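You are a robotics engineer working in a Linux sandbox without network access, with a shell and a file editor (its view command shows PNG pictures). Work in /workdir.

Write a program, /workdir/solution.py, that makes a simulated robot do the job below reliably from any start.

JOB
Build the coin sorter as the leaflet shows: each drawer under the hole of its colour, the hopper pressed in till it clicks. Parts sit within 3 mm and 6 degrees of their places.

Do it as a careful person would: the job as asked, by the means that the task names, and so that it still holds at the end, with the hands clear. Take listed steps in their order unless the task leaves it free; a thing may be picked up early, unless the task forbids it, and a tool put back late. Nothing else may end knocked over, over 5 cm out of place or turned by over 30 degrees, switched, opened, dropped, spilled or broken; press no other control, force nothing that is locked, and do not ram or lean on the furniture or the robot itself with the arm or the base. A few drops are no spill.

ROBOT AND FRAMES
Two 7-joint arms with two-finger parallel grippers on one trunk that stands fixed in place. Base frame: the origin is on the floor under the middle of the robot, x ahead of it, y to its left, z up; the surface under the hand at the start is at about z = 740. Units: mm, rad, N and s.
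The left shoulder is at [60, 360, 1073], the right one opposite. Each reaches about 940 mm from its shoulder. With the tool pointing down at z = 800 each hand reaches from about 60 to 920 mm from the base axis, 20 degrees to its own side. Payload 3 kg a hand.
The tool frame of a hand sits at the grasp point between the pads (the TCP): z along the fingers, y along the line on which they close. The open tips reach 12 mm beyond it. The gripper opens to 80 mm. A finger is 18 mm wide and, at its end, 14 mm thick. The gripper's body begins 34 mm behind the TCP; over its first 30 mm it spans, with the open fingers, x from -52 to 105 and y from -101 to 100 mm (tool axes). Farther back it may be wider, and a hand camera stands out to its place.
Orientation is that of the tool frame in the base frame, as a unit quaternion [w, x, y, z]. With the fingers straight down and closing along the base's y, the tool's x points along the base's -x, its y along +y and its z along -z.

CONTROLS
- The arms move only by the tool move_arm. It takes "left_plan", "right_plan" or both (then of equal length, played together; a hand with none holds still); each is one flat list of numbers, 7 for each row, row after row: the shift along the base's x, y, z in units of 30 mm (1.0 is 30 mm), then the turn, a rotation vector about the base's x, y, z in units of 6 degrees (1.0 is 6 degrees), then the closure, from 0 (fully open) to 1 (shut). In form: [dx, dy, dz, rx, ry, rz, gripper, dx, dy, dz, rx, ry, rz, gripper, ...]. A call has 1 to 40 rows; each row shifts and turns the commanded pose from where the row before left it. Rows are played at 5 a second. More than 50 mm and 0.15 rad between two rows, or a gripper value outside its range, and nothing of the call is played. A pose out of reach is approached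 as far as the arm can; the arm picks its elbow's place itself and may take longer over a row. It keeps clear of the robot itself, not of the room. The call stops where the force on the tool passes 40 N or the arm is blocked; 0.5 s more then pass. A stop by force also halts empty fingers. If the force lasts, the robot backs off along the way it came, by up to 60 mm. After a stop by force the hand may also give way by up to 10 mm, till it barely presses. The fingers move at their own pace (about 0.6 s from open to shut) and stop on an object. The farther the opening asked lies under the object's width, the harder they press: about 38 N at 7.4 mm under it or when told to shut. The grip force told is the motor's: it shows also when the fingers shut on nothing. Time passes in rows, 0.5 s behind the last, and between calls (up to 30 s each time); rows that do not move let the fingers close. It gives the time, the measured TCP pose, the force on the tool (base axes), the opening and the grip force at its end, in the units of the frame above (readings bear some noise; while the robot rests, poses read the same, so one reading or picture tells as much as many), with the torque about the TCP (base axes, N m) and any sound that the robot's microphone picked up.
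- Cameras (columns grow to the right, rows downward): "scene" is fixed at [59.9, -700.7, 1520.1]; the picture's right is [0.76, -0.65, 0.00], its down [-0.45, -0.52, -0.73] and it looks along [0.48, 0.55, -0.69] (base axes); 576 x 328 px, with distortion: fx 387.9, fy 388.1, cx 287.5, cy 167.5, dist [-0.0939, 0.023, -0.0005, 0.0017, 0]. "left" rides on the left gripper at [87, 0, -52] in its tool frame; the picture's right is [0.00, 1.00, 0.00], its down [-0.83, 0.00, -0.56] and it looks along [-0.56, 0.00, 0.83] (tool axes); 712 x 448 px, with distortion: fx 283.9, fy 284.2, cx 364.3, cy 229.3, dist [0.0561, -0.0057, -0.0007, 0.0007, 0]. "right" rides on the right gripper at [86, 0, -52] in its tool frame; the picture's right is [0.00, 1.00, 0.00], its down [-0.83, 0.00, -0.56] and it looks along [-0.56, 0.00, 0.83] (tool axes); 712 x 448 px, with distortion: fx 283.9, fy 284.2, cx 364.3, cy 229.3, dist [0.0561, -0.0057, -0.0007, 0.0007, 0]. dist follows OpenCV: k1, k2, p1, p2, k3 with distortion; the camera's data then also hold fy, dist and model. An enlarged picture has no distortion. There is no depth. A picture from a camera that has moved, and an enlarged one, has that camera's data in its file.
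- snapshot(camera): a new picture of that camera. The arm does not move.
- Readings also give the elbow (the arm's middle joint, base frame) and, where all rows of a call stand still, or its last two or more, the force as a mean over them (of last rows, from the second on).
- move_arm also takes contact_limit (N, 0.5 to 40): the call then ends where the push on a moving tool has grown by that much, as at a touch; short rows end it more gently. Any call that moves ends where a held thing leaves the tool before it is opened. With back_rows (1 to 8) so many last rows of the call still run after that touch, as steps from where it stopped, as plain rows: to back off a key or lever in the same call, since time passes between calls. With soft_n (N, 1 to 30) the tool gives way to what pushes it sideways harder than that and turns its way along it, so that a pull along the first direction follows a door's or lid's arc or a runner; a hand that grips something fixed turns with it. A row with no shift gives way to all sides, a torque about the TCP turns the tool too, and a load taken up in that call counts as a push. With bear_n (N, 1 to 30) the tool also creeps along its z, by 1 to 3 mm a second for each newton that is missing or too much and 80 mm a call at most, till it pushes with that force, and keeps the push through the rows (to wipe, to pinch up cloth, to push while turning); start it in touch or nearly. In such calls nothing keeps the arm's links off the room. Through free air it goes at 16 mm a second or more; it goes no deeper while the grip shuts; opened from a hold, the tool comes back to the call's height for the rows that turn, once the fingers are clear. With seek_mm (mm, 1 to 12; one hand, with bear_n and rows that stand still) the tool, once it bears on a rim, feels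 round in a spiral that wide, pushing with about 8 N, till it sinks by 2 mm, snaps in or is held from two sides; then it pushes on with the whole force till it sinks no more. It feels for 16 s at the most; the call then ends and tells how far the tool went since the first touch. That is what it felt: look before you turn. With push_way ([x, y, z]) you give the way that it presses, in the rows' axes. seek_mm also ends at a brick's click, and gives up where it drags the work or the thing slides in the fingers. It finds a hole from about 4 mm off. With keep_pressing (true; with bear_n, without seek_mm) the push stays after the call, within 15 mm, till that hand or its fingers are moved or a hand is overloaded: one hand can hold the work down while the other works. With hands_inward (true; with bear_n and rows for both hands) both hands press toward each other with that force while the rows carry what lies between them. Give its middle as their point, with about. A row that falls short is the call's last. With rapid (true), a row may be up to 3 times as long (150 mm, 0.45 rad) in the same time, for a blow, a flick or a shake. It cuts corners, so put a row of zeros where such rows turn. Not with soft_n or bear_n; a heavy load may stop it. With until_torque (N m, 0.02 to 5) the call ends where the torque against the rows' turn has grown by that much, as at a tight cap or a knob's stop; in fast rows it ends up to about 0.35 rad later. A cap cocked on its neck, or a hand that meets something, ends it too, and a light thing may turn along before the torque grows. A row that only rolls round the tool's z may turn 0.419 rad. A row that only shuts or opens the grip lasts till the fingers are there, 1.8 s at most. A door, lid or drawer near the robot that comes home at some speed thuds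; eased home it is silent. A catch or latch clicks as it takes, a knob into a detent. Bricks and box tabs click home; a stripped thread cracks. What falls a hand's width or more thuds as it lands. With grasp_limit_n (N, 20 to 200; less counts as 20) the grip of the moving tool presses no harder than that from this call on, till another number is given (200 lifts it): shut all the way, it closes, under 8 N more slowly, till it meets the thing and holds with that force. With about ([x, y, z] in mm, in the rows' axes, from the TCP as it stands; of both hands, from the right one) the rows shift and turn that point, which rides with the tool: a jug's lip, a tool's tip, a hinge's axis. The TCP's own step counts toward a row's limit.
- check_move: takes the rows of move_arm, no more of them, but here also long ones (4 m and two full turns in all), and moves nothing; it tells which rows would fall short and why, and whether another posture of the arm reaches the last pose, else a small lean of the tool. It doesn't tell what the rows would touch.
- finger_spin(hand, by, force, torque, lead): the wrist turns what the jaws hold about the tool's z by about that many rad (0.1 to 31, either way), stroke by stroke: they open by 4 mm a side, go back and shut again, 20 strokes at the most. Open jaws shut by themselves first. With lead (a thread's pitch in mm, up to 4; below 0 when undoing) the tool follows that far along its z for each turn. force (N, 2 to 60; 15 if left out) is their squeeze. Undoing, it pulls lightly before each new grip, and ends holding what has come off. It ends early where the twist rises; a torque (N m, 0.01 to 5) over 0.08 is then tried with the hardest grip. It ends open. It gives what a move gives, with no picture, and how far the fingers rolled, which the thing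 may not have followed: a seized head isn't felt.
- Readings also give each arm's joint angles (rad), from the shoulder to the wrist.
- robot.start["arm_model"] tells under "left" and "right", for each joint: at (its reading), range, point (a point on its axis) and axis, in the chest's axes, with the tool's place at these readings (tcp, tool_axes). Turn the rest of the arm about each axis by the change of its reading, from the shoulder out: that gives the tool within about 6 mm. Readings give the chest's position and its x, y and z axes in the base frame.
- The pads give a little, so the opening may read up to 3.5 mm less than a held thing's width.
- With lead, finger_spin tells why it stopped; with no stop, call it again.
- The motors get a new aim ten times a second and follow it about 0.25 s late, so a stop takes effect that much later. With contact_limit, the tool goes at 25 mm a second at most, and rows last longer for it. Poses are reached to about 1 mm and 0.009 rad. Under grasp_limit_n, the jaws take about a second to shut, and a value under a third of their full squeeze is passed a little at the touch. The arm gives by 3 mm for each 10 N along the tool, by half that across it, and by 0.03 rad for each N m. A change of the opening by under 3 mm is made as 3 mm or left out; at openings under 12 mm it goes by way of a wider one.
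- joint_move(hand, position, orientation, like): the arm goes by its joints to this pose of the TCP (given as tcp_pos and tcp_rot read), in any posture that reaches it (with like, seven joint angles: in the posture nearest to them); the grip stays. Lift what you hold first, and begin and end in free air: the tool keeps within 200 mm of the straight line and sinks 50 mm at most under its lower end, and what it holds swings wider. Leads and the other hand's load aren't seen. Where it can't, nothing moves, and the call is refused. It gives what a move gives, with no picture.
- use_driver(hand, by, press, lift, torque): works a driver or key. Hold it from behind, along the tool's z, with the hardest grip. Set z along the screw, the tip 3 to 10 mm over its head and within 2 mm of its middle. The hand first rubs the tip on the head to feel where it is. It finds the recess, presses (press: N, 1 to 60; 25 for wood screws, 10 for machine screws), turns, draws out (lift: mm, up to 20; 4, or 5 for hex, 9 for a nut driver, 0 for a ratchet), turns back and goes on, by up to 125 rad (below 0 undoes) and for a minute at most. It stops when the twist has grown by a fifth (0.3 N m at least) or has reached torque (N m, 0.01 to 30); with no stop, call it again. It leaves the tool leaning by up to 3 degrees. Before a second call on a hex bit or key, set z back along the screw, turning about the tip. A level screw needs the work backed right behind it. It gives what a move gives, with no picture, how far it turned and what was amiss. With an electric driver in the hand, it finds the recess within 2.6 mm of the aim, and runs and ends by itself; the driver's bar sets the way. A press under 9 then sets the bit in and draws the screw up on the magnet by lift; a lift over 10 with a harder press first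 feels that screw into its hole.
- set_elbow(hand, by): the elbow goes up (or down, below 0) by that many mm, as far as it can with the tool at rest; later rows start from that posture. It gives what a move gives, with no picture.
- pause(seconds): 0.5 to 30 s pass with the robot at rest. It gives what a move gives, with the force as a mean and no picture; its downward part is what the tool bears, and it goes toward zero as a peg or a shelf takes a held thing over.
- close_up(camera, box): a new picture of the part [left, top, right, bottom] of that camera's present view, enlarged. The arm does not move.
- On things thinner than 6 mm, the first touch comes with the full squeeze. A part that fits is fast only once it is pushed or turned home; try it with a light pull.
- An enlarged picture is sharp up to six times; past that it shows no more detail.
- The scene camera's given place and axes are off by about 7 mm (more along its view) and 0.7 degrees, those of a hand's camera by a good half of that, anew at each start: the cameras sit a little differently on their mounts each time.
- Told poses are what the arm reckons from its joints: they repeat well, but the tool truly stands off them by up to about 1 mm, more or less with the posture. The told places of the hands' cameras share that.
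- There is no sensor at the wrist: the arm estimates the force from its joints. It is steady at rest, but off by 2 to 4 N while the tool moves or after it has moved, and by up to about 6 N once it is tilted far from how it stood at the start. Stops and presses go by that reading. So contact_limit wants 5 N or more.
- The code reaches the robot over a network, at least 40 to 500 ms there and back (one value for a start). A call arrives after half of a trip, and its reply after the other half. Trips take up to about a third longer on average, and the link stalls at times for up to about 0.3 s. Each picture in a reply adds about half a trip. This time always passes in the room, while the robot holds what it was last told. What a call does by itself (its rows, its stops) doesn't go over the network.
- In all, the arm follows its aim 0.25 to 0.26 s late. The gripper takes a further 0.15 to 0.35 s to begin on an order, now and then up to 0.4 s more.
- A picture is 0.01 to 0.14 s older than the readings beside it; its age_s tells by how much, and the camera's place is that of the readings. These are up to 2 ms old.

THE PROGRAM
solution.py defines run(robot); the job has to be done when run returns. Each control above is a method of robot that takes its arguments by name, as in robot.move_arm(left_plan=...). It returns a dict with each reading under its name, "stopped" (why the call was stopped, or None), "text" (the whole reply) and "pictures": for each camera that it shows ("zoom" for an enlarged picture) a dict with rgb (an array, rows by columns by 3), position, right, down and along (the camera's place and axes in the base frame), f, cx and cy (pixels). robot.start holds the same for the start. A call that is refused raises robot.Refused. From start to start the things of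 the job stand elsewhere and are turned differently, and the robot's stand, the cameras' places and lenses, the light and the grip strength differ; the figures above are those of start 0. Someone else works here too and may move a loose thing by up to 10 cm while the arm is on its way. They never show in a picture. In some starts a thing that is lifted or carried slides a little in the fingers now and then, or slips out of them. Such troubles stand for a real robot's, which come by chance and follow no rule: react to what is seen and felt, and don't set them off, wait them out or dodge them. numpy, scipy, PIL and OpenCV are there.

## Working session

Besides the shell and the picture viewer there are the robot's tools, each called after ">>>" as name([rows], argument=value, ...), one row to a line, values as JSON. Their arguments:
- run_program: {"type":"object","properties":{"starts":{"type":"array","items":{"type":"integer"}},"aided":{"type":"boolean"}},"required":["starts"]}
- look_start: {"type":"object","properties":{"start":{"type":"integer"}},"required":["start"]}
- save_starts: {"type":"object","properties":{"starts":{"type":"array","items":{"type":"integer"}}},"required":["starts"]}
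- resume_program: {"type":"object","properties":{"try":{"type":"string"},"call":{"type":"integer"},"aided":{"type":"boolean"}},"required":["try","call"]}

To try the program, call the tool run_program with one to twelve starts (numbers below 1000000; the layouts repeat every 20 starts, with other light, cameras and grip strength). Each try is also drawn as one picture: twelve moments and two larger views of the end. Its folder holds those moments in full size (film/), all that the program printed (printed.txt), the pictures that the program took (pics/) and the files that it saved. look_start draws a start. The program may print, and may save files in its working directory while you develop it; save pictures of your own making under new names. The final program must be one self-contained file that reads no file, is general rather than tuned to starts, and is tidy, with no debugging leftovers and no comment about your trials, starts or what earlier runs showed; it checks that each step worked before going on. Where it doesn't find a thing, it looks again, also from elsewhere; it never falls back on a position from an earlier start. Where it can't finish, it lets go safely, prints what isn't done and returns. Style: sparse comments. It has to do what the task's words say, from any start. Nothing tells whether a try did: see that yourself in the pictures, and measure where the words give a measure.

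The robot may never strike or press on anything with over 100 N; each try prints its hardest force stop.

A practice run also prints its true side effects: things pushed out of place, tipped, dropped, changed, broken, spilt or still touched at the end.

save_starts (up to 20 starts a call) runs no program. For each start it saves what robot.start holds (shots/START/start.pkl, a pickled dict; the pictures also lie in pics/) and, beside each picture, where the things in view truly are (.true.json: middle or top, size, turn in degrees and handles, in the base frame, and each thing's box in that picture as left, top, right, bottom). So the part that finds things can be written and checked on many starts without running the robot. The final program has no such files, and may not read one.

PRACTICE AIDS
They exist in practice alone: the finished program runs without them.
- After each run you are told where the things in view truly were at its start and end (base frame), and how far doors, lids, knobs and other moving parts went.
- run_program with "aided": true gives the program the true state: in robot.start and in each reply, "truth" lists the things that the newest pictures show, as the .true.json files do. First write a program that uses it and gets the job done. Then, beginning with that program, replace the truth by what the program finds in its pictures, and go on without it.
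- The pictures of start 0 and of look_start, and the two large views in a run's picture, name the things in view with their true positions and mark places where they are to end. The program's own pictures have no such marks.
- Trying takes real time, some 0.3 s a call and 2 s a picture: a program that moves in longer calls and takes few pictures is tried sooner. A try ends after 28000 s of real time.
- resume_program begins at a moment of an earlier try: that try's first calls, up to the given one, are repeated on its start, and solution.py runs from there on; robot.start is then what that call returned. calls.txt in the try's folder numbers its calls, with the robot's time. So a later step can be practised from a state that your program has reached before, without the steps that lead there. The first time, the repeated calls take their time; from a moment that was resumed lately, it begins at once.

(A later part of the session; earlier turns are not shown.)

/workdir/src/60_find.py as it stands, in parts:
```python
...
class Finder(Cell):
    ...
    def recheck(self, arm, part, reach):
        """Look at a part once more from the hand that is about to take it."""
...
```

```bash
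cd /workdir && cat > ev <<'E'
#!/bin/bash
# events only
/workdir/dbg $1 5000 | grep -v -E 'gauge|recheck.*True|located' | sed -E 's/array//g; s/ divider//; s/make_out/mo/; s/[()]//g; s/, /,/g; s/ ,/,/g' | cut -c1-140 | head -${2:-40}
E
chmod +x ev; ./ev 028_start43; echo; ./ev 028_start46 22; echo; ./ev 028_start52 30
```

```text
t85 grip tall left True 3.7 [-19 0 -17 -95 0 153.] [0 0 50.] [0 0 50.] 
t120 INJECTED drop tall [13 29 48.]
t124 ! left stopped in row 3 left hand F [-0.3 -2.3 2.2] [690.5 -20.5 831.1]
t126 ! left stopped in row 4 left hand F [0.6 -1.4 1.5] [690 -20.7 831.]
t127 MISHAP the tall cannot be made out in the hand v 22
t148 ! left stopped in row 3 left hand F [1.1 -0.8 2.9] [742.7 132.8 849.6]
t150 ! left stopped in row 8 left hand F [2.1 -0.7 1.8] [742.6 133.5 840.3]
t151 ! left stopped in row 4 left hand F [1.7 -0.8 1.8] [742.6 133.5 840.3]
t154 LAID [46 165 79 0 0 -90.]
 mo tall [47.,172.,39.],[0.02,0.35,0.94] 0.84 v [24,25,26]
t191 grip tall left True 3.7 [-17 0 -17 0 -30 0.] [0 0 50.] [0 0 50.] 
t212 recheck tall False 0.95 v 31
t214 grip tall right False 22.3 [-19 0 -17 -95 0 153.] [16 -58 52.] 
t238 grip tall right True 3.7 [-19 0 -17 -101 0 149.] [-10 -60 52.] 
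t244 HANDOVER from left True
t298 INSPECT tall True 0.77 [-0.5 0.4 -0.3 -0.1 -0.4 0.3] v 44
t315 grip short left True 3.7 [-19 0 -17 -95 0 153.] [0 0 50.] [0 0 50.] 
t330 ! left stopped left hand: the held thing left the tool; the commanded pose is now the measured one {'heard': 'thud'} [1.3 0.9 0.3] [681
t330 MISHAP the short slipped out of the hand v 47
 mo short [-45.,-28.,25.],[-0.,0.,1.] 0.64 v [48,49,50]
 mo short [-44.,-28.,22.],[0.98,0.09,0.17] 0.45 v [51,52,53]
 mo short [-31.,-27.,24.],[1,0.06,0.02] 0.74 v [54,55,56]
t393 grip short right True 3.7 [-17 0 -31 166 0 -69.] [0 0 50.] [0 0 50.] 
t398 INJECTED drop short [-32 -26 113.]
t338 MISHAP the short slipped out of the hand v 58
 mo short [-43.,-28.,23.],[0.88,0.09,0.47] 0.49 v [59,60,61]
 mo short None 0.0 v [62,63,64]
 mo short None 0.0 v [65,66,67]
 mo short None 0.0 v [68,69,70]
 mo short [-78.,33.,53.],[-0.2,-0.5,-0.84] 0.29 v [71,72,73]
 mo short [-31.,-27.,24.],[1,0.06,0.] 0.75 v [74,75,76]
 mo short [-45.,-29.,22.],[0.94,0.03,0.33] 0.52 v [77,78,79]
 mo short [-32.,-26.,22.],[0.99,0.06,-0.09] 0.57 v [80,81,82]
 mo short [-31.,-27.,24.],[1,0.06,0.01] 0.78 v [83,84,85]
t543 grip short right True 3.7 [-17 0 -31 166 0 -69.] [0 0 50.] [0 0 50.] 
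t573 grip short left True 3.7 [-19 0 -17 -95 0 153.] [13 79 3.] 
t579 HANDOVER from right True
t637 INSPECT short True 0.75 [0.1 -0.6 0.3 0.2 -0.4 0.2] v 98
DONE

t87 grip tall left True 3.7 [-19 0 -17 -95 0 153.] [0 0 50.] [0 0 50.] 
t111 INJECTED drop tall [11 30 107.]
t114 MISHAP the tall slipped out of the hand v 18
 mo tall [-154.,61.,6.],[-0.15,0.99,-0.04] 0.26 v [19,20,21]
 mo tall None 0.0 v [22,23,24]
 mo tall [34.,-282.,3.],[-0.93,-0.24,0.26] 0.43 v [25,26,27]
 mo tall None 0.0 v [28,29,30]
 mo tall [-17.,78.,114.],[0.94,-0.34,0.03] 0.46 v [31,32,33]
 mo tall [-61.,152.,33.],[-0.24,-0.35,0.91] 0.42 v [34,35,36]
 mo tall [7.,30.,36.],[-0.14,0,0.99] 0.79 v [37,38,39]
 mo tall [6.,31.,41.],[-0.15,0.01,0.99] 0.92 v [40,41,42]
 mo tall [-154.,72.,9.],[0.08,0.92,0.37] 0.44 v [43,44,45]
 mo tall None 0.0 v [46,47,48]
 mo tall None 0.0 v [49,50,51]
 mo tall None 0.0 v [52,53,54]
 mo tall [-22.,90.,135.],[0.88,-0.29,0.38] 0.58 v [55,56,57]
 mo tall [-69.,183.,26.],[-0.29,0.89,0.35] 0.42 v [58,59,60]
 mo tall [7.,30.,39.],[-0.18,0.1,0.98] 0.62 v [61,62,63]
 mo tall [7.,31.,40.],[-0.15,0.01,0.99] 0.91 v [64,65,66]
 mo tall [-158.,32.,28.],[0.29,0.8,0.52] 0.21 v [67,68,69]
 mo tall None 0.0 v [70,71,72]
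 mo tall [35.,-287.,5.],[-0.91,0.42,-0.] 0.45 v [73,74,75]

t84 grip tall left True 3.6 [-19 0 -17 -95 0 153.] [0 0 50.] [0 0 50.] 
t99 INJECTED drop tall [4 29 204.]
t100 ! left None {'heard': 'thud'} [-2.4 2.1 1.6] [532.4 -68.9 985.]
t102 MISHAP the tall slipped out of the hand v 16
 mo tall [6.,31.,30.],[-0.08,0,-1.] 0.81 v [17,18,19]
t139 grip tall left True 3.6 [-17 0 -70 0 -105 -0.] [0 0 50.] [0 0 50.] 
t159 recheck tall False 0.67 v 23
t159 grip tall right False 21.9 [-19 0 -17 -95 0 153.] [6 -80 4.] 
t187 grip tall right True 3.6 [-19 0 -17 -90 0 156.] [9 -79 7.] 
t193 HANDOVER from left True
t230 ! right stopped in row 1 right hand: the held thing left the tool; the commanded pose is now the measured one [1 2.7 3.3] [539.5 -68.4 
t221 MISHAP the tall slipped out of the hand v 31
 mo tall [126.,56.,64.],[-0.65,-0.33,0.69] 0.28 v [32,33,34]
 mo tall None 0.0 v [35,36,37]
 mo tall None 0.0 v [38,39,40]
 mo tall [-12.,62.,75.],[0.14,-0.31,-0.94] 0.4 v [41,42,43]
 mo tall [13.,30.,39.],[0.,0.,-1.] 0.79 v [44,45,46]
 mo tall [13.,30.,39.],[0,0.01,-1.] 0.78 v [47,48,49]
t339 recheck tall False 0.92 v 51
t341 grip tall left False 19.8 [-17 0 -70 0 -105 -0.] [0 0 50.] [0 0 50.] 
 mo tall [117.,46.,82.],[0.41,0.05,-0.91] 0.34 v [52,53,54]
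 mo tall [8.,31.,40.],[-0.11,0,-0.99] 0.49 v [55,56,57]
 mo tall [13.,30.,39.],[0.,0.,-1.] 0.78 v [58,59,60]
t398 grip tall left True 3.6 [-17 0 -70 0 -105 -0.] [0 0 50.] [0 0 50.] 
t428 grip tall right True 3.9 [-19 0 -17 -95 0 153.] [6 -80 4.] 
t434 HANDOVER from left True
t468 ! right stopped in row 28 right hand F [2.7 2.3 6.2] [541 -68.3 817.4]
t484 INSPECT tall True 0.76 [-0.1 0.1 -0.8 0.2 0.4 -0.3] v 73
t505 grip short left True 3.9 [-19 0 -17 -95 0 153.] [0 0 50.] [0 0 50.] 
t520 INJECTED drop short [5 -30 234.]
```

```bash
cd /workdir && ls && wc -l src/*.py dev/*.py && cat mk ev dbg sm res
```

```text
K.pkl
K2.pkl
K3.pkl
K4.pkl
cal1.py
cal2.py
cal3.py
cal4.py
data
dbg
dev
ev
gview.py
kin.py
m.png
m2.png
m3.png
m_scene.png
mk
mont.py
parts.py
pics
res
runs
shots
sm
solution.py
src
src_v1
start0
tab.py
tri.py
   124 src/10_geom.py
   268 src/20_kit.py
   263 src/30_vision.py
   232 src/40_arm.py
   148 src/50_cell.py
   191 src/60_find.py
   258 src/70_handle.py
   221 src/80_build.py
    13 dev/bars.py
    43 dev/base.py
    29 dev/collect.py
    18 dev/det.py
    43 dev/finger.py
   102 dev/lib.py
    18 dev/mo.py
   109 dev/off.py
     6 dev/ro.py
    40 dev/t1.py
    12 dev/t2.py
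    16 dev/t3.py
    36 dev/t4.py
   106 dev/wrap.py
  2296 total
#!/bin/bash
cd /workdir; cat src/*.py dev/wrap.py "$@" > solution.py; python3 -c "import runpy; runpy.run_path('solution.py')"
#!/bin/bash
# events only
/workdir/dbg $1 5000 | grep -v -E 'gauge|recheck.*True|located' | sed -E 's/array//g; s/ divider//; s/make_out/mo/; s/[()]//g; s/, /,/g; s/ ,/,/g' | cut -c1-140 | head -${2:-40}
#!/bin/bash
# usage: dbg run [tail]
grep -v -e REFUSED -e '^  File' -e '^    ' /workdir/runs/$1/dbg.txt | sed -e 's/  */ /g; s/\[ /[/g; s/ \]/]/g; s/\. / /g; s/-0 /0 /g; s/: the force on the tool changed.*\(\[.*\] \[\)/ F \1/' | cut -c1-200 | tail -${2:-100}
#!/bin/bash
# short summary of all starts of a run number
for d in /workdir/runs/$1_*; do echo "== $(basename $d)"; /workdir/dbg $(basename $d) 1000 | grep -E 'INJECTED|MISHAP|RAKED|make_out|HANDOVER|INSPECT|!|False|LAID|Error|Trouble|Slipped|DONE|SLID' | sed -E 's/INSPECT ([a-z ]+) (0\.[0-9]{2})[0-9]*/I \1 \2/' | cut -c1-170; done
#!/usr/bin/env python3
import sys, pickle, base64, subprocess
run, tag, script = sys.argv[1:4]
cp = pickle.load(open(f'/workdir/runs/{run}/log.pkl', 'rb'))['cp'][tag]
calls = [l.split() for l in open(f'/workdir/runs/{run}/calls.txt')]
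n = min(calls, key=lambda c: abs(float(c[1]) - cp['time']))
open('/tmp/cp.py', 'w').write(f"import base64\nCP = pickle.loads(base64.b64decode({base64.b64encode(pickle.dumps(cp))!r}))\n")
subprocess.run(['/workdir/mk', '/tmp/cp.py', script]); print(run, n)
```

```bash
cd /workdir && cat src/10_geom.py src/20_kit.py
```

```text
"""Build the coin sorter: dividers, ramp, pane, drawers, lid, hopper.

Lengths are mm, angles degrees, poses 4x4 matrices. The case frame has its origin on
the middle of the case's floor, x toward the back wall and y toward the green bay.
"""
import itertools
from collections import namedtuple
from contextlib import suppress
from functools import cache

import cv2
import numpy as np
from scipy.optimize import least_squares
from scipy.spatial.transform import Rotation


class Trouble(Exception):
    """A step did not work out."""


class Slipped(Exception):
    """A part has left the fingers."""


# ---------------------------------------------------------------- geometry

def at(x=0.0, y=0.0, z=0.0):
    T = np.eye(4)
    T[:3, 3] = x, y, z
    return T


def twist(move, turn):
    T = at(*move)
    T[:3, :3] = Rotation.from_rotvec(turn, degrees=True).as_matrix()
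    return T


def rx(a):
    return twist((0, 0, 0), (a, 0, 0))


def ry(a):
    return twist((0, 0, 0), (0, a, 0))


def rz(a):
    return twist((0, 0, 0), (0, 0, a))


inv, norm = np.linalg.inv, np.linalg.norm
DOWN = ry(180)


def put(T, points):
    return np.asarray(points, float) @ T[:3, :3].T + T[:3, 3]


def delta(A, B):
    """Shift and turn, in base axes, that take pose A to pose B."""
    return B[:3, 3] - A[:3, 3], Rotation.from_matrix(B[:3, :3] @ A[:3, :3].T).as_rotvec(degrees=True)


def near(A, B, mm, degrees):
    move, turn = delta(A, B)
    return norm(move) <= mm and norm(turn) <= degrees


def nudged(T, move, turn, about=None):
    about = T[:3, 3] if about is None else about
    return twist(about + move, turn) @ at(*-about) @ T


def route(stops, step=8.0):
    """Poses along straight lines from stop to stop."""
    poses = [stops[0]]
    for A, B in itertools.pairwise(stops):
        move, turn = delta(A, B)
        n = int(np.ceil(max(norm(move), 2.5 * norm(turn)) / step))
        poses += [nudged(A, move * k / n, turn * k / n) for k in range(1, n + 1)]
    return poses


def box(xs, ys, zs):
    """A box is the matrix that maps the cube from -1 to 1 onto it."""
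    spans = np.array([xs, ys, zs], float)
    return at(*spans.mean(1)) @ np.diag([*np.ptp(spans, axis=1) / 2, 1])


CUBE = np.array(list(itertools.product((-1, 1), repeat=3)), float)
NOTHING = np.zeros((0, 4, 4))


def corners(boxes):
    return np.vstack([put(b, CUBE) for b in boxes])


def clearance(A, B, enough=60.0):
    """Least gap between two sets of boxes, by separating axes."""
    d = B[None, :, :3, 3] - A[:, None, :3, 3]
    size_a, size_b = norm(A[:, :3, :3], axis=(1, 2)), norm(B[:, :3, :3], axis=(1, 2))
    i, j = np.nonzero(norm(d, axis=2) - size_a[:, None] - size_b < enough)
    if not len(i):
        return enough
    a, b = A[i, :3, :3].swapaxes(1, 2), B[j, :3, :3].swapaxes(1, 2)
    axes = np.concatenate([a, b, np.cross(a[:, :, None], b[:, None]).reshape(-1, 9, 3), d[i, j, None]], 1)
    axes /= norm(axes, axis=2, keepdims=True) + 1e-9
    reach = np.abs(axes @ np.concatenate([a, b], 1).swapaxes(1, 2)).sum(2)
    gaps = np.abs(axes @ d[i, j, :, None])[..., 0] - reach
    return min(enough, np.where(norm(axes, axis=2) > 0.5, gaps, -1e3).max(1).min())


def in_sight(points, eye, boxes, skin=0.15):
    """Which points the eye sees past the boxes, these shrunk by skin."""
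    if not len(boxes):
        return np.ones(len(points), bool)
    W = inv(boxes)
    half = (1 - skin / norm(boxes[:, :3, :3], axis=1))[:, None]
    start = points @ W[:, :3, :3].swapaxes(1, 2) + W[:, None, :3, 3]
    ray = (W[:, :3, :3] @ eye + W[:, :3, 3])[:, None] - start + 1e-12
    a, b = (-half - start) / ray, (half - start) / ray
    return ~(np.minimum(a, b).max(2).clip(0) < np.maximum(a, b).min(2).clip(None, 1)).any(0)


# ---------------------------------------------------------------- the kit

class Shape:
    """Solid boxes, and points with directions along the edges that a camera can see."""

    def __init__(self):
        self.boxes, self.points, self.ways = NOTHING, np.zeros((0, 3)), np.zeros((0, 3))

    def solid(self, xs, ys, zs):
        self.boxes = np.vstack([self.boxes, [box(xs, ys, zs)]])

    def edges(self, *path, step=3.0):
        for a, b in itertools.pairwise(np.array(path, float)):
            n = max(2, round(norm(b - a) / step))
            t = np.linspace(0, 1, n + 2)[1:-1, None]
            self.points = np.vstack([self.points, a + t * (b - a)])
            self.ways = np.vstack([self.ways, [(b - a) / norm(b - a)] * n])

    def outline(self, polygon, z, step=3.0):
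        self.edges(*[(x, y, z) for x, y in [*polygon, polygon[0]]], step=step)

    def prism(self, polygon, zs, step=3.0):
        for z in zs:
            self.outline(polygon, z, step)
        for x, y in polygon:
            self.edges((x, y, zs[0]), (x, y, zs[1]), step=step)

    def ring(self, x, y, z, radius, aspect=1.0, n=28):
        a = np.arange(n) * 2 * np.pi / n
        ways = np.c_[-np.sin(a), aspect * np.cos(a), 0 * a]
        self.points = np.vstack([self.points, radius * np.c_[np.cos(a), aspect * np.sin(a), 0 * a] + (x, y, z)])
        self.ways = np.vstack([self.ways, ways / norm(ways, axis=1)[:, None]])


def rectangle(xs, ys):
    return [(xs[0], ys[0]), (xs[1], ys[0]), (xs[1], ys[1]), (xs[0], ys[1])]


MAT, RIM = -10.2, 107.7
BAYS = {"green": 59.33, "yellow": 0.0, "red": -59.33}
DOTS_X, SLOT_X, SLOT_Y = -35.95, 12.85, 29.65


def case_shape():
    s = Shape()
    s.solid((-45, 44.8), (-92.7, 92.7), (MAT, 0))
    s.solid((38.8, 44.8), (-92.7, 92.7), (0, RIM))
    s.edges((-22, 92.7, 0), (-45, 92.7, 0), (-45, -92.7, 0), (-22, -92.7, 0), step=4)
    s.edges((-22, 86.8, 0), (38.8, 86.8, 0), (38.8, -86.8, 0), (-22, -86.8, 0), step=6)
    s.outline([(-22, 92.7), (44.8, 92.7), (44.8, -92.7), (-22, -92.7),
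               (-22, -86.8), (38.8, -86.8), (38.8, 86.8), (-22, 86.8)], RIM, step=5)
    for side in (1, -1):
        s.solid((-22, 44.8), (side * 86.8, side * 92.7), (0, RIM))
        s.solid((-21.2, -18.1), (side * 81.9, side * 86.8), (30, RIM))
        s.solid((-14.1, -10.9), (side * 81.9, side * 86.8), (30, RIM))
        s.edges((-22, side * 86.8, 28), (-22, side * 86.8, 0), (-22, side * 92.7, 0),
                (-22, side * 92.7, RIM), step=5)
        s.outline(rectangle((-2.28, 27.95), (side * SLOT_Y - 2.13, side * SLOT_Y + 2.13)), 0)
    for y in BAYS.values():
        s.ring(DOTS_X, y, 0, 5.89, 1.5, 20)
    return s


def finger_marks():
    """The borders of the black pads on the open fingers, in the tool frame."""
    s = Shape()
    for a, b in (((9.05, 49.15, 10.8), (9.55, 49.1, -4.3)), ((7.9, 47.95, -6.1), (-8, 47.95, -6.1)),
                 ((9.1, 47.9, -6), (8.4, 54, -5.7)), ((6.65, 40, 11.1), (7.9, 53.5, 10.4))):
        for side in (1, -1):
            s.edges(*np.array([a, b]) * (1, side, 1), step=1.5)
    return s


def slotted(block):
    """The four walls of a holder."""
    x, y = 1 - 5 / block[0, 0], 1 - 4.6 / block[1, 1]
    return [block @ box(xs, ys, (-1, 1)) for side in (1, -1)
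            for xs, ys in (((side * x, side), (-1, 1)), ((-1, 1), (side * y, side)))]


CASE, FINGER_MARKS = case_shape(), finger_marks()
HOLDERS = {"tall divider": at(46.2, 164.6) @ box((-7.3, 7.3), (-30.7, 30.7), (MAT, 8.5)),
           "short divider": at(-38.7, 164.6) @ box((-7.3, 7.3), (-30.7, 30.7), (MAT, 8.5)),
           "pane": at(65.8, -262.0) @ box((-6.8, 6.8), (-90.8, 90.8), (MAT, 5.8))}
BOARD = np.array(
    [box((-214, 96), (-380, 380), (MAT - 7, MAT)), box((-330, 500), (-800, 800), (MAT - 200, MAT - 7))]
    + [wall for block in HOLDERS.values() for wall in slotted(block)]
    + [at(-119, y) @ box((-15, 15), (-4, 4), (MAT, MAT + 11)) for y in (182, 312)]
    + [at(-44, y) @ box((-25, 25), (-4, 4), (MAT, MAT + 10)) for y in (-226, -298)])


def grid(xs, ys, *zs):
    return np.array(list(itertools.product(xs, ys, zs)), float)


def circle(x, y, z, radius, n=10):
    a = np.arange(n) * 2 * np.pi / n
    return np.c_[np.cos(a), np.sin(a), 0 * a] * radius + (x, y, z)


Grasp = namedtuple("Grasp", "pose width opening cost")


def pinch(point, yaw, tilt, width, opening, cost=0.0):
    """A grasp from above, turned by yaw; a positive tilt lifts the camera's side of the hand."""
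    return Grasp(at(*point) @ rz(yaw) @ ry(tilt) @ DOWN, width, opening, cost)


class Part(Shape):
    """A piece of the kit.

    seat is its place in the case frame; stations are the shifts from there at which it is lined up
    on the way in, and run_in those it is then pushed through.
    grasps can put it in; sites lists (points, axis, width) where it can be pinched at all.
    twins are the turns that leave it as it is.
    paint lists (points, colour, weight): where it shows a colour or, if the weight is negative, must not.
    """
    paint, stored, lying, round, twins, contrast = (), None, 0.0, False, (np.eye(4),), 10.0
    colour, opaque, watch, foot, turns, landmark = "pale", True, (), 0.0, (0, 45, -45), CASE

    def __init__(self, name, seat, stations, run_in):
        super().__init__()
        self.name, self.seat, self.stations, self.run_in = name, seat, np.array(stations), np.array(run_in)

    def keep_in_holder(self, pose, holder):
        """The part starts in a holder of the board; stand is what shows of the two."""
        self.stored, self.stand = pose, Shape()
        if self.opaque:
            self.stand.boxes, self.stand.points, self.stand.ways = self.boxes, self.points, self.ways
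        for a, b in itertools.pairwise(put(inv(pose) @ holder, CUBE[[1, 3, 7, 5, 1]])):
            self.stand.edges(a, b, step=norm(b - a) / 30)


class Divider(Part):
    """Origin between the tips of its ears, x along the sheet."""
    watch, twins = ((95, 55), (85, 50), (75, 45)), (np.eye(4), rz(180))

    def __init__(self, name, height, side):
        super().__init__(name, at(SLOT_X, side * SLOT_Y, height),
                         [(-8, 0, 125), (-0.3, 0, height - 13)], [(-0.3, 0, -1)])
        self.solid((-25.5, 25.5), (-2, 2), (-height, -9))
        self.solid((-13.5, 13.5), (-2, 2), (-height - 9, -height))
        half = [(0, -9), (19.3, -9), (19.3, -3), (21.2, 0), (25.5, 0), (25.5, -height),
                (14.9, -height), (14.9, -height - 6.5), (12.4, -height - 9), (0, -height - 9)]
        for side in (1, -1):
            self.solid((side * 19.9, side * 25.5), (-2, 2), (-9, 0))
            for y in (2, -2):
                self.edges(*[(side * x, y, z) for x, z in half])
            self.edges((side * 25.5, -2, 0), (side * 25.5, 2, 0), step=1)
        self.keep_in_holder(at(*HOLDERS[name][:2, 3], MAT + 11 + height) @ rz(-90), HOLDERS[name])
        self.grasps = [pinch((-19, 0, -17), 180, tilt, 4, 22, abs(tilt - 64) / 5) for tilt in (64, 60, 68, 56)]
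        self.sites = [(grid((-17, 0, 17), (0,), -17, -height / 2, 8 - height), 1, 4),
                      (grid((0,), (0,), *np.linspace(-18, 9 - height, 5)), 0, 51), ([(0, 0, -height - 5)], 0, 29.8)]


class Ramp(Part):
    """Origin under its middle, x from the green end to the red."""
    turns = (-90, -45, 0)
    HOLES = {"green": (-43.5, 11.0), "yellow": (7.5, 12.5), "red": (58.5, 14.0)}

    def __init__(self):
        super().__init__("ramp", at(SLOT_X, 0, 61.5) @ rz(-90) @ ry(15.1) @ at(-2),
                         [(0, 3, 96), (0, 0, 29)], [(0, 0, -2)])
        self.solid((-86, 86), (-18.9, 18.9), (0, 3.2))
        for side in (1, -1):
            self.solid((-86, 86), (side * 16, side * 18.9), (0, 15))
            self.outline(rectangle((-86, 86), (side * 16, side * 18.9)), 15, 5)
            self.edges((-86, side * 18.9, 15), (-86, side * 18.9, 0), (86, side * 18.9, 0), (86, side * 18.9, 15), step=5)
            self.edges((side * 86, -16, 3.2), (side * 86, 16, 3.2))
        self.paint = [(grid((-80, -70, -20, 32, 82), (-9, 0, 9), 3), "grey", 2),
                      (grid(range(-80, 81, 16), (-17.5, 17.5), 12), "grey", 1),
                      (np.r_[grid(range(-80, 81, 20), (-29, 29), 7), grid((-95, 95), (-9, 0, 9), 3)], "grey", -1)]
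        for colour, (x, radius) in self.HOLES.items():
            self.ring(x, 0, 3.2, radius)
            self.ring(x, 0, 3.2, radius + 5)
            self.paint.append((circle(x, 0, 3.2, radius + 2.2, 8), colour, 1))
        self.grasps = [pinch((x, -17.45, 17 + abs(tilt) / 9), yaw, tilt, 2.9, 18, abs(x + 15) / 20 + abs(tilt) / 6 + yaw / 90)
                       for x in (-10, -15, -20, -45, -52, -60) for yaw in (0, 180) for tilt in (0, -8, 8)]
        xs = range(-72, 73, 18)
        self.sites = [(grid(xs, (0,), 4, 10), 1, 37.8), (grid(xs, (-17.45, 17.45), 11), 1, 2.9),
                      (grid(xs, (-16, 16), 7.5), 2, 15), (grid((-78, 80), (0,), 1.6), 2, 3.2)]


class Pane(Part):
    """Origin on the middle of its top edge."""
    opaque, contrast, watch = False, 6.0, ((25, 62), (35, 55), (45, 55), (30, 45))
    twins = [at(z=-37.5) @ turn @ at(z=37.5) for turn in (np.eye(4), rx(180), ry(180), rz(180))]

    def __init__(self):
        super().__init__("pane", at(-16.1, 0, 32.5 + 75), [(0, 0, 104)], [(0, 0, -1)])
        self.solid((-1.5, 1.5), (-85.7, 85.7), (-75, 0))
        self.prism(rectangle((-1.5, 1.5), (-85.7, 85.7)), (-75, 0))
        self.keep_in_holder(at(*HOLDERS["pane"][:2, 3], MAT + 2 + 75), HOLDERS["pane"])
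        self.grasps = [pinch((0, 0, -11), yaw, 0, 3, 22) for yaw in (90, -90)]
        self.sites = [(grid((0,), range(-76, 77, 38), -9, -66), 0, 3), (grid((0,), range(-66, 67, 22), -37.5), 2, 75)]


class Drawer(Part):
    """Origin under the middle of its tray, the handle toward -x."""

    def __init__(self, colour):
        super().__init__(colour + " drawer", at(11.8, BAYS[colour], 0), [(-66, 0, 22)],
                         [(-63, 0, -0.3), (-40, 0, -0.3), (-0.5, 0, 0)])
        self.colour = colour
        self.solid((-27, 27), (-23.65, 23.65), (0, 3))
        for side in (1, -1):
            self.solid((-27, 22), (side * 23.55, side * 26.65), (0, 28))
            self.solid((side * 23.9, side * 27), (-23.65, 23.65), (0, 28))
        self.solid((-43.7, -27), (-4, 4), (5.7, 26.3))
        self.prism([(-27, -26.65), (22, -26.65), (27, -23.65), (27, 23.65), (22, 26.65), (-27, 26.65)], (0, 28))
        self.outline(rectangle((-23.9, 23.9), (-23.55, 23.55)), 28)
        self.prism(rectangle((-43.7, -27), (-4, 4)), (5.7, 26.3), 2)
        self.paint = [(grid((-24, -8, 8, 24), (-24, -8, 8, 24), 27), colour, 3),
                      (grid((-41, -37, -33), (0,), 24), colour, 1),
                      (grid((-41, -36), (-22, -13, 13, 22), 20), colour, -1),
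                      (np.r_[grid((-20, 0, 20), (-35, 35), 20), grid((35,), (-20, 0, 20), 20)], colour, -2)]
        self.grasps = [pinch((-42.5, 0, z), 180, tilt, 8, 24, abs(tilt - 34) / 3 + (z - 20) / 3)
                       for tilt in (34, 31, 37) for z in (20, 23)]
        self.sites = [(grid((-15, 0, 12), (0,), 7, 21), 1, 53.3), (grid((0,), (-16, 16), 7, 21), 0, 54),
                      (grid((-8, 8), (-25.1, 25.1), 22), 1, 3.1), (grid((25.5,), (0,), 22), 0, 3.1),
                      (grid((-39,), (0,), 12, 20), 1, 8), (grid((-10, 10), (-23, 23), 14), 2, 28)]


class Lid(Part):
    """Origin under the middle of its plate."""
    HOLE, colour, lying, foot, turns = (1.5, 59.8), "card", 10.0, 6.0, (0, 90)

    def __init__(self):
        super().__init__("lid", at(11.5, 0, RIM), [(-66, 0, 26), (0, 0, 14)], [(0, 0, -1)])
        self.solid((-33.5, 33.5), (-92.7, 92.7), (0, 6))
        self.solid((-1.5, 4.5), (-21, 13), (6, 56))
        self.prism(rectangle((-33.5, 33.5), (-92.7, 92.7)), (0, 6), 4)
        self.ring(*self.HOLE, 6, 17.7, n=40)
        self.paint = [(grid((-28, 28), range(-87, 88, 29), 6), "card", 2),
                      (np.r_[circle(*self.HOLE, 6, 24), circle(1.5, -60, 6, 10, 5)], "card", 2),
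                      (circle(*self.HOLE, 5, 9, 6), "card", -1.5),
                      (np.r_[grid((-41, 41), range(-87, 88, 29), 4), grid((-20, 0, 20), (-100, 100), 4)], "card", -2)]
        self.grasps = [pinch((1.5, -3.8, 27), yaw, tilt, 6, 26, tilt / 8 + (yaw > 0)) for yaw in (-90, 90) for tilt in (0, 12)]
        self.sites = [(grid((1.5,), (-3.8,), 27), 0, 6), (grid((0,), range(-75, 76, 25), 3), 0, 67),
                      (np.r_[grid((-26, 26), (-75, -40, 0, 35), 3), grid((0,), (-85, 85), 3)], 2, 6)]


class Hopper(Part):
    """Origin under its neck."""
    colour, round, twins = "orange", True, [rz(turn) for turn in range(0, 360, 30)]

    def __init__(self, lid):
        super().__init__("hopper", lid.seat @ at(*lid.HOLE), [(0, 0, 26)], [(0, 0, 1.5)])
        self.landmark = Shape()
        self.landmark.boxes, self.landmark.points, self.landmark.ways = lid.seat @ lid.boxes, put(lid.seat, lid.points), lid.ways
        wall = [box((24.3, 26.4), (-6, 6), (20, 29.7)), box((15, 17), (-4, 4), (0, 6)),
                at(20.5, 0, 13) @ ry(34) @ box((-1, 1), (-5, 5), (-8.5, 8.5))]
        self.boxes = np.vstack([rz(turn) @ np.array(wall) for turn in range(0, 360, 30)])
        self.ring(0, 0, 30, 27, n=48)
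        self.ring(0, 0, 30, 23.8, n=48)
        self.ring(0, 0, 0, 14.4, n=32)
        self.paint = [(circle(0, 0, 30, 25, 16), "orange", 2), (circle(0, 0, 25, 36, 12), "orange", -1)]
        self.grasps = [pinch((0, 0, 26), yaw, 0, 54, 74, yaw > 0) for yaw in (-90, 90)]
        self.sites = [([(0, 0, 26)], 1, 54), ([(0, 0, 2)], 1, 31)]


TALL, SHORT = Divider("tall divider", 78, 1), Divider("short divider", 62, -1)
RAMP, PANE, LID = Ramp(), Pane(), Lid()
HOPPER = Hopper(LID)
DRAWERS = [Drawer(colour) for colour in BAYS]
LOOSE = [RAMP, *DRAWERS, LID, HOPPER]
```

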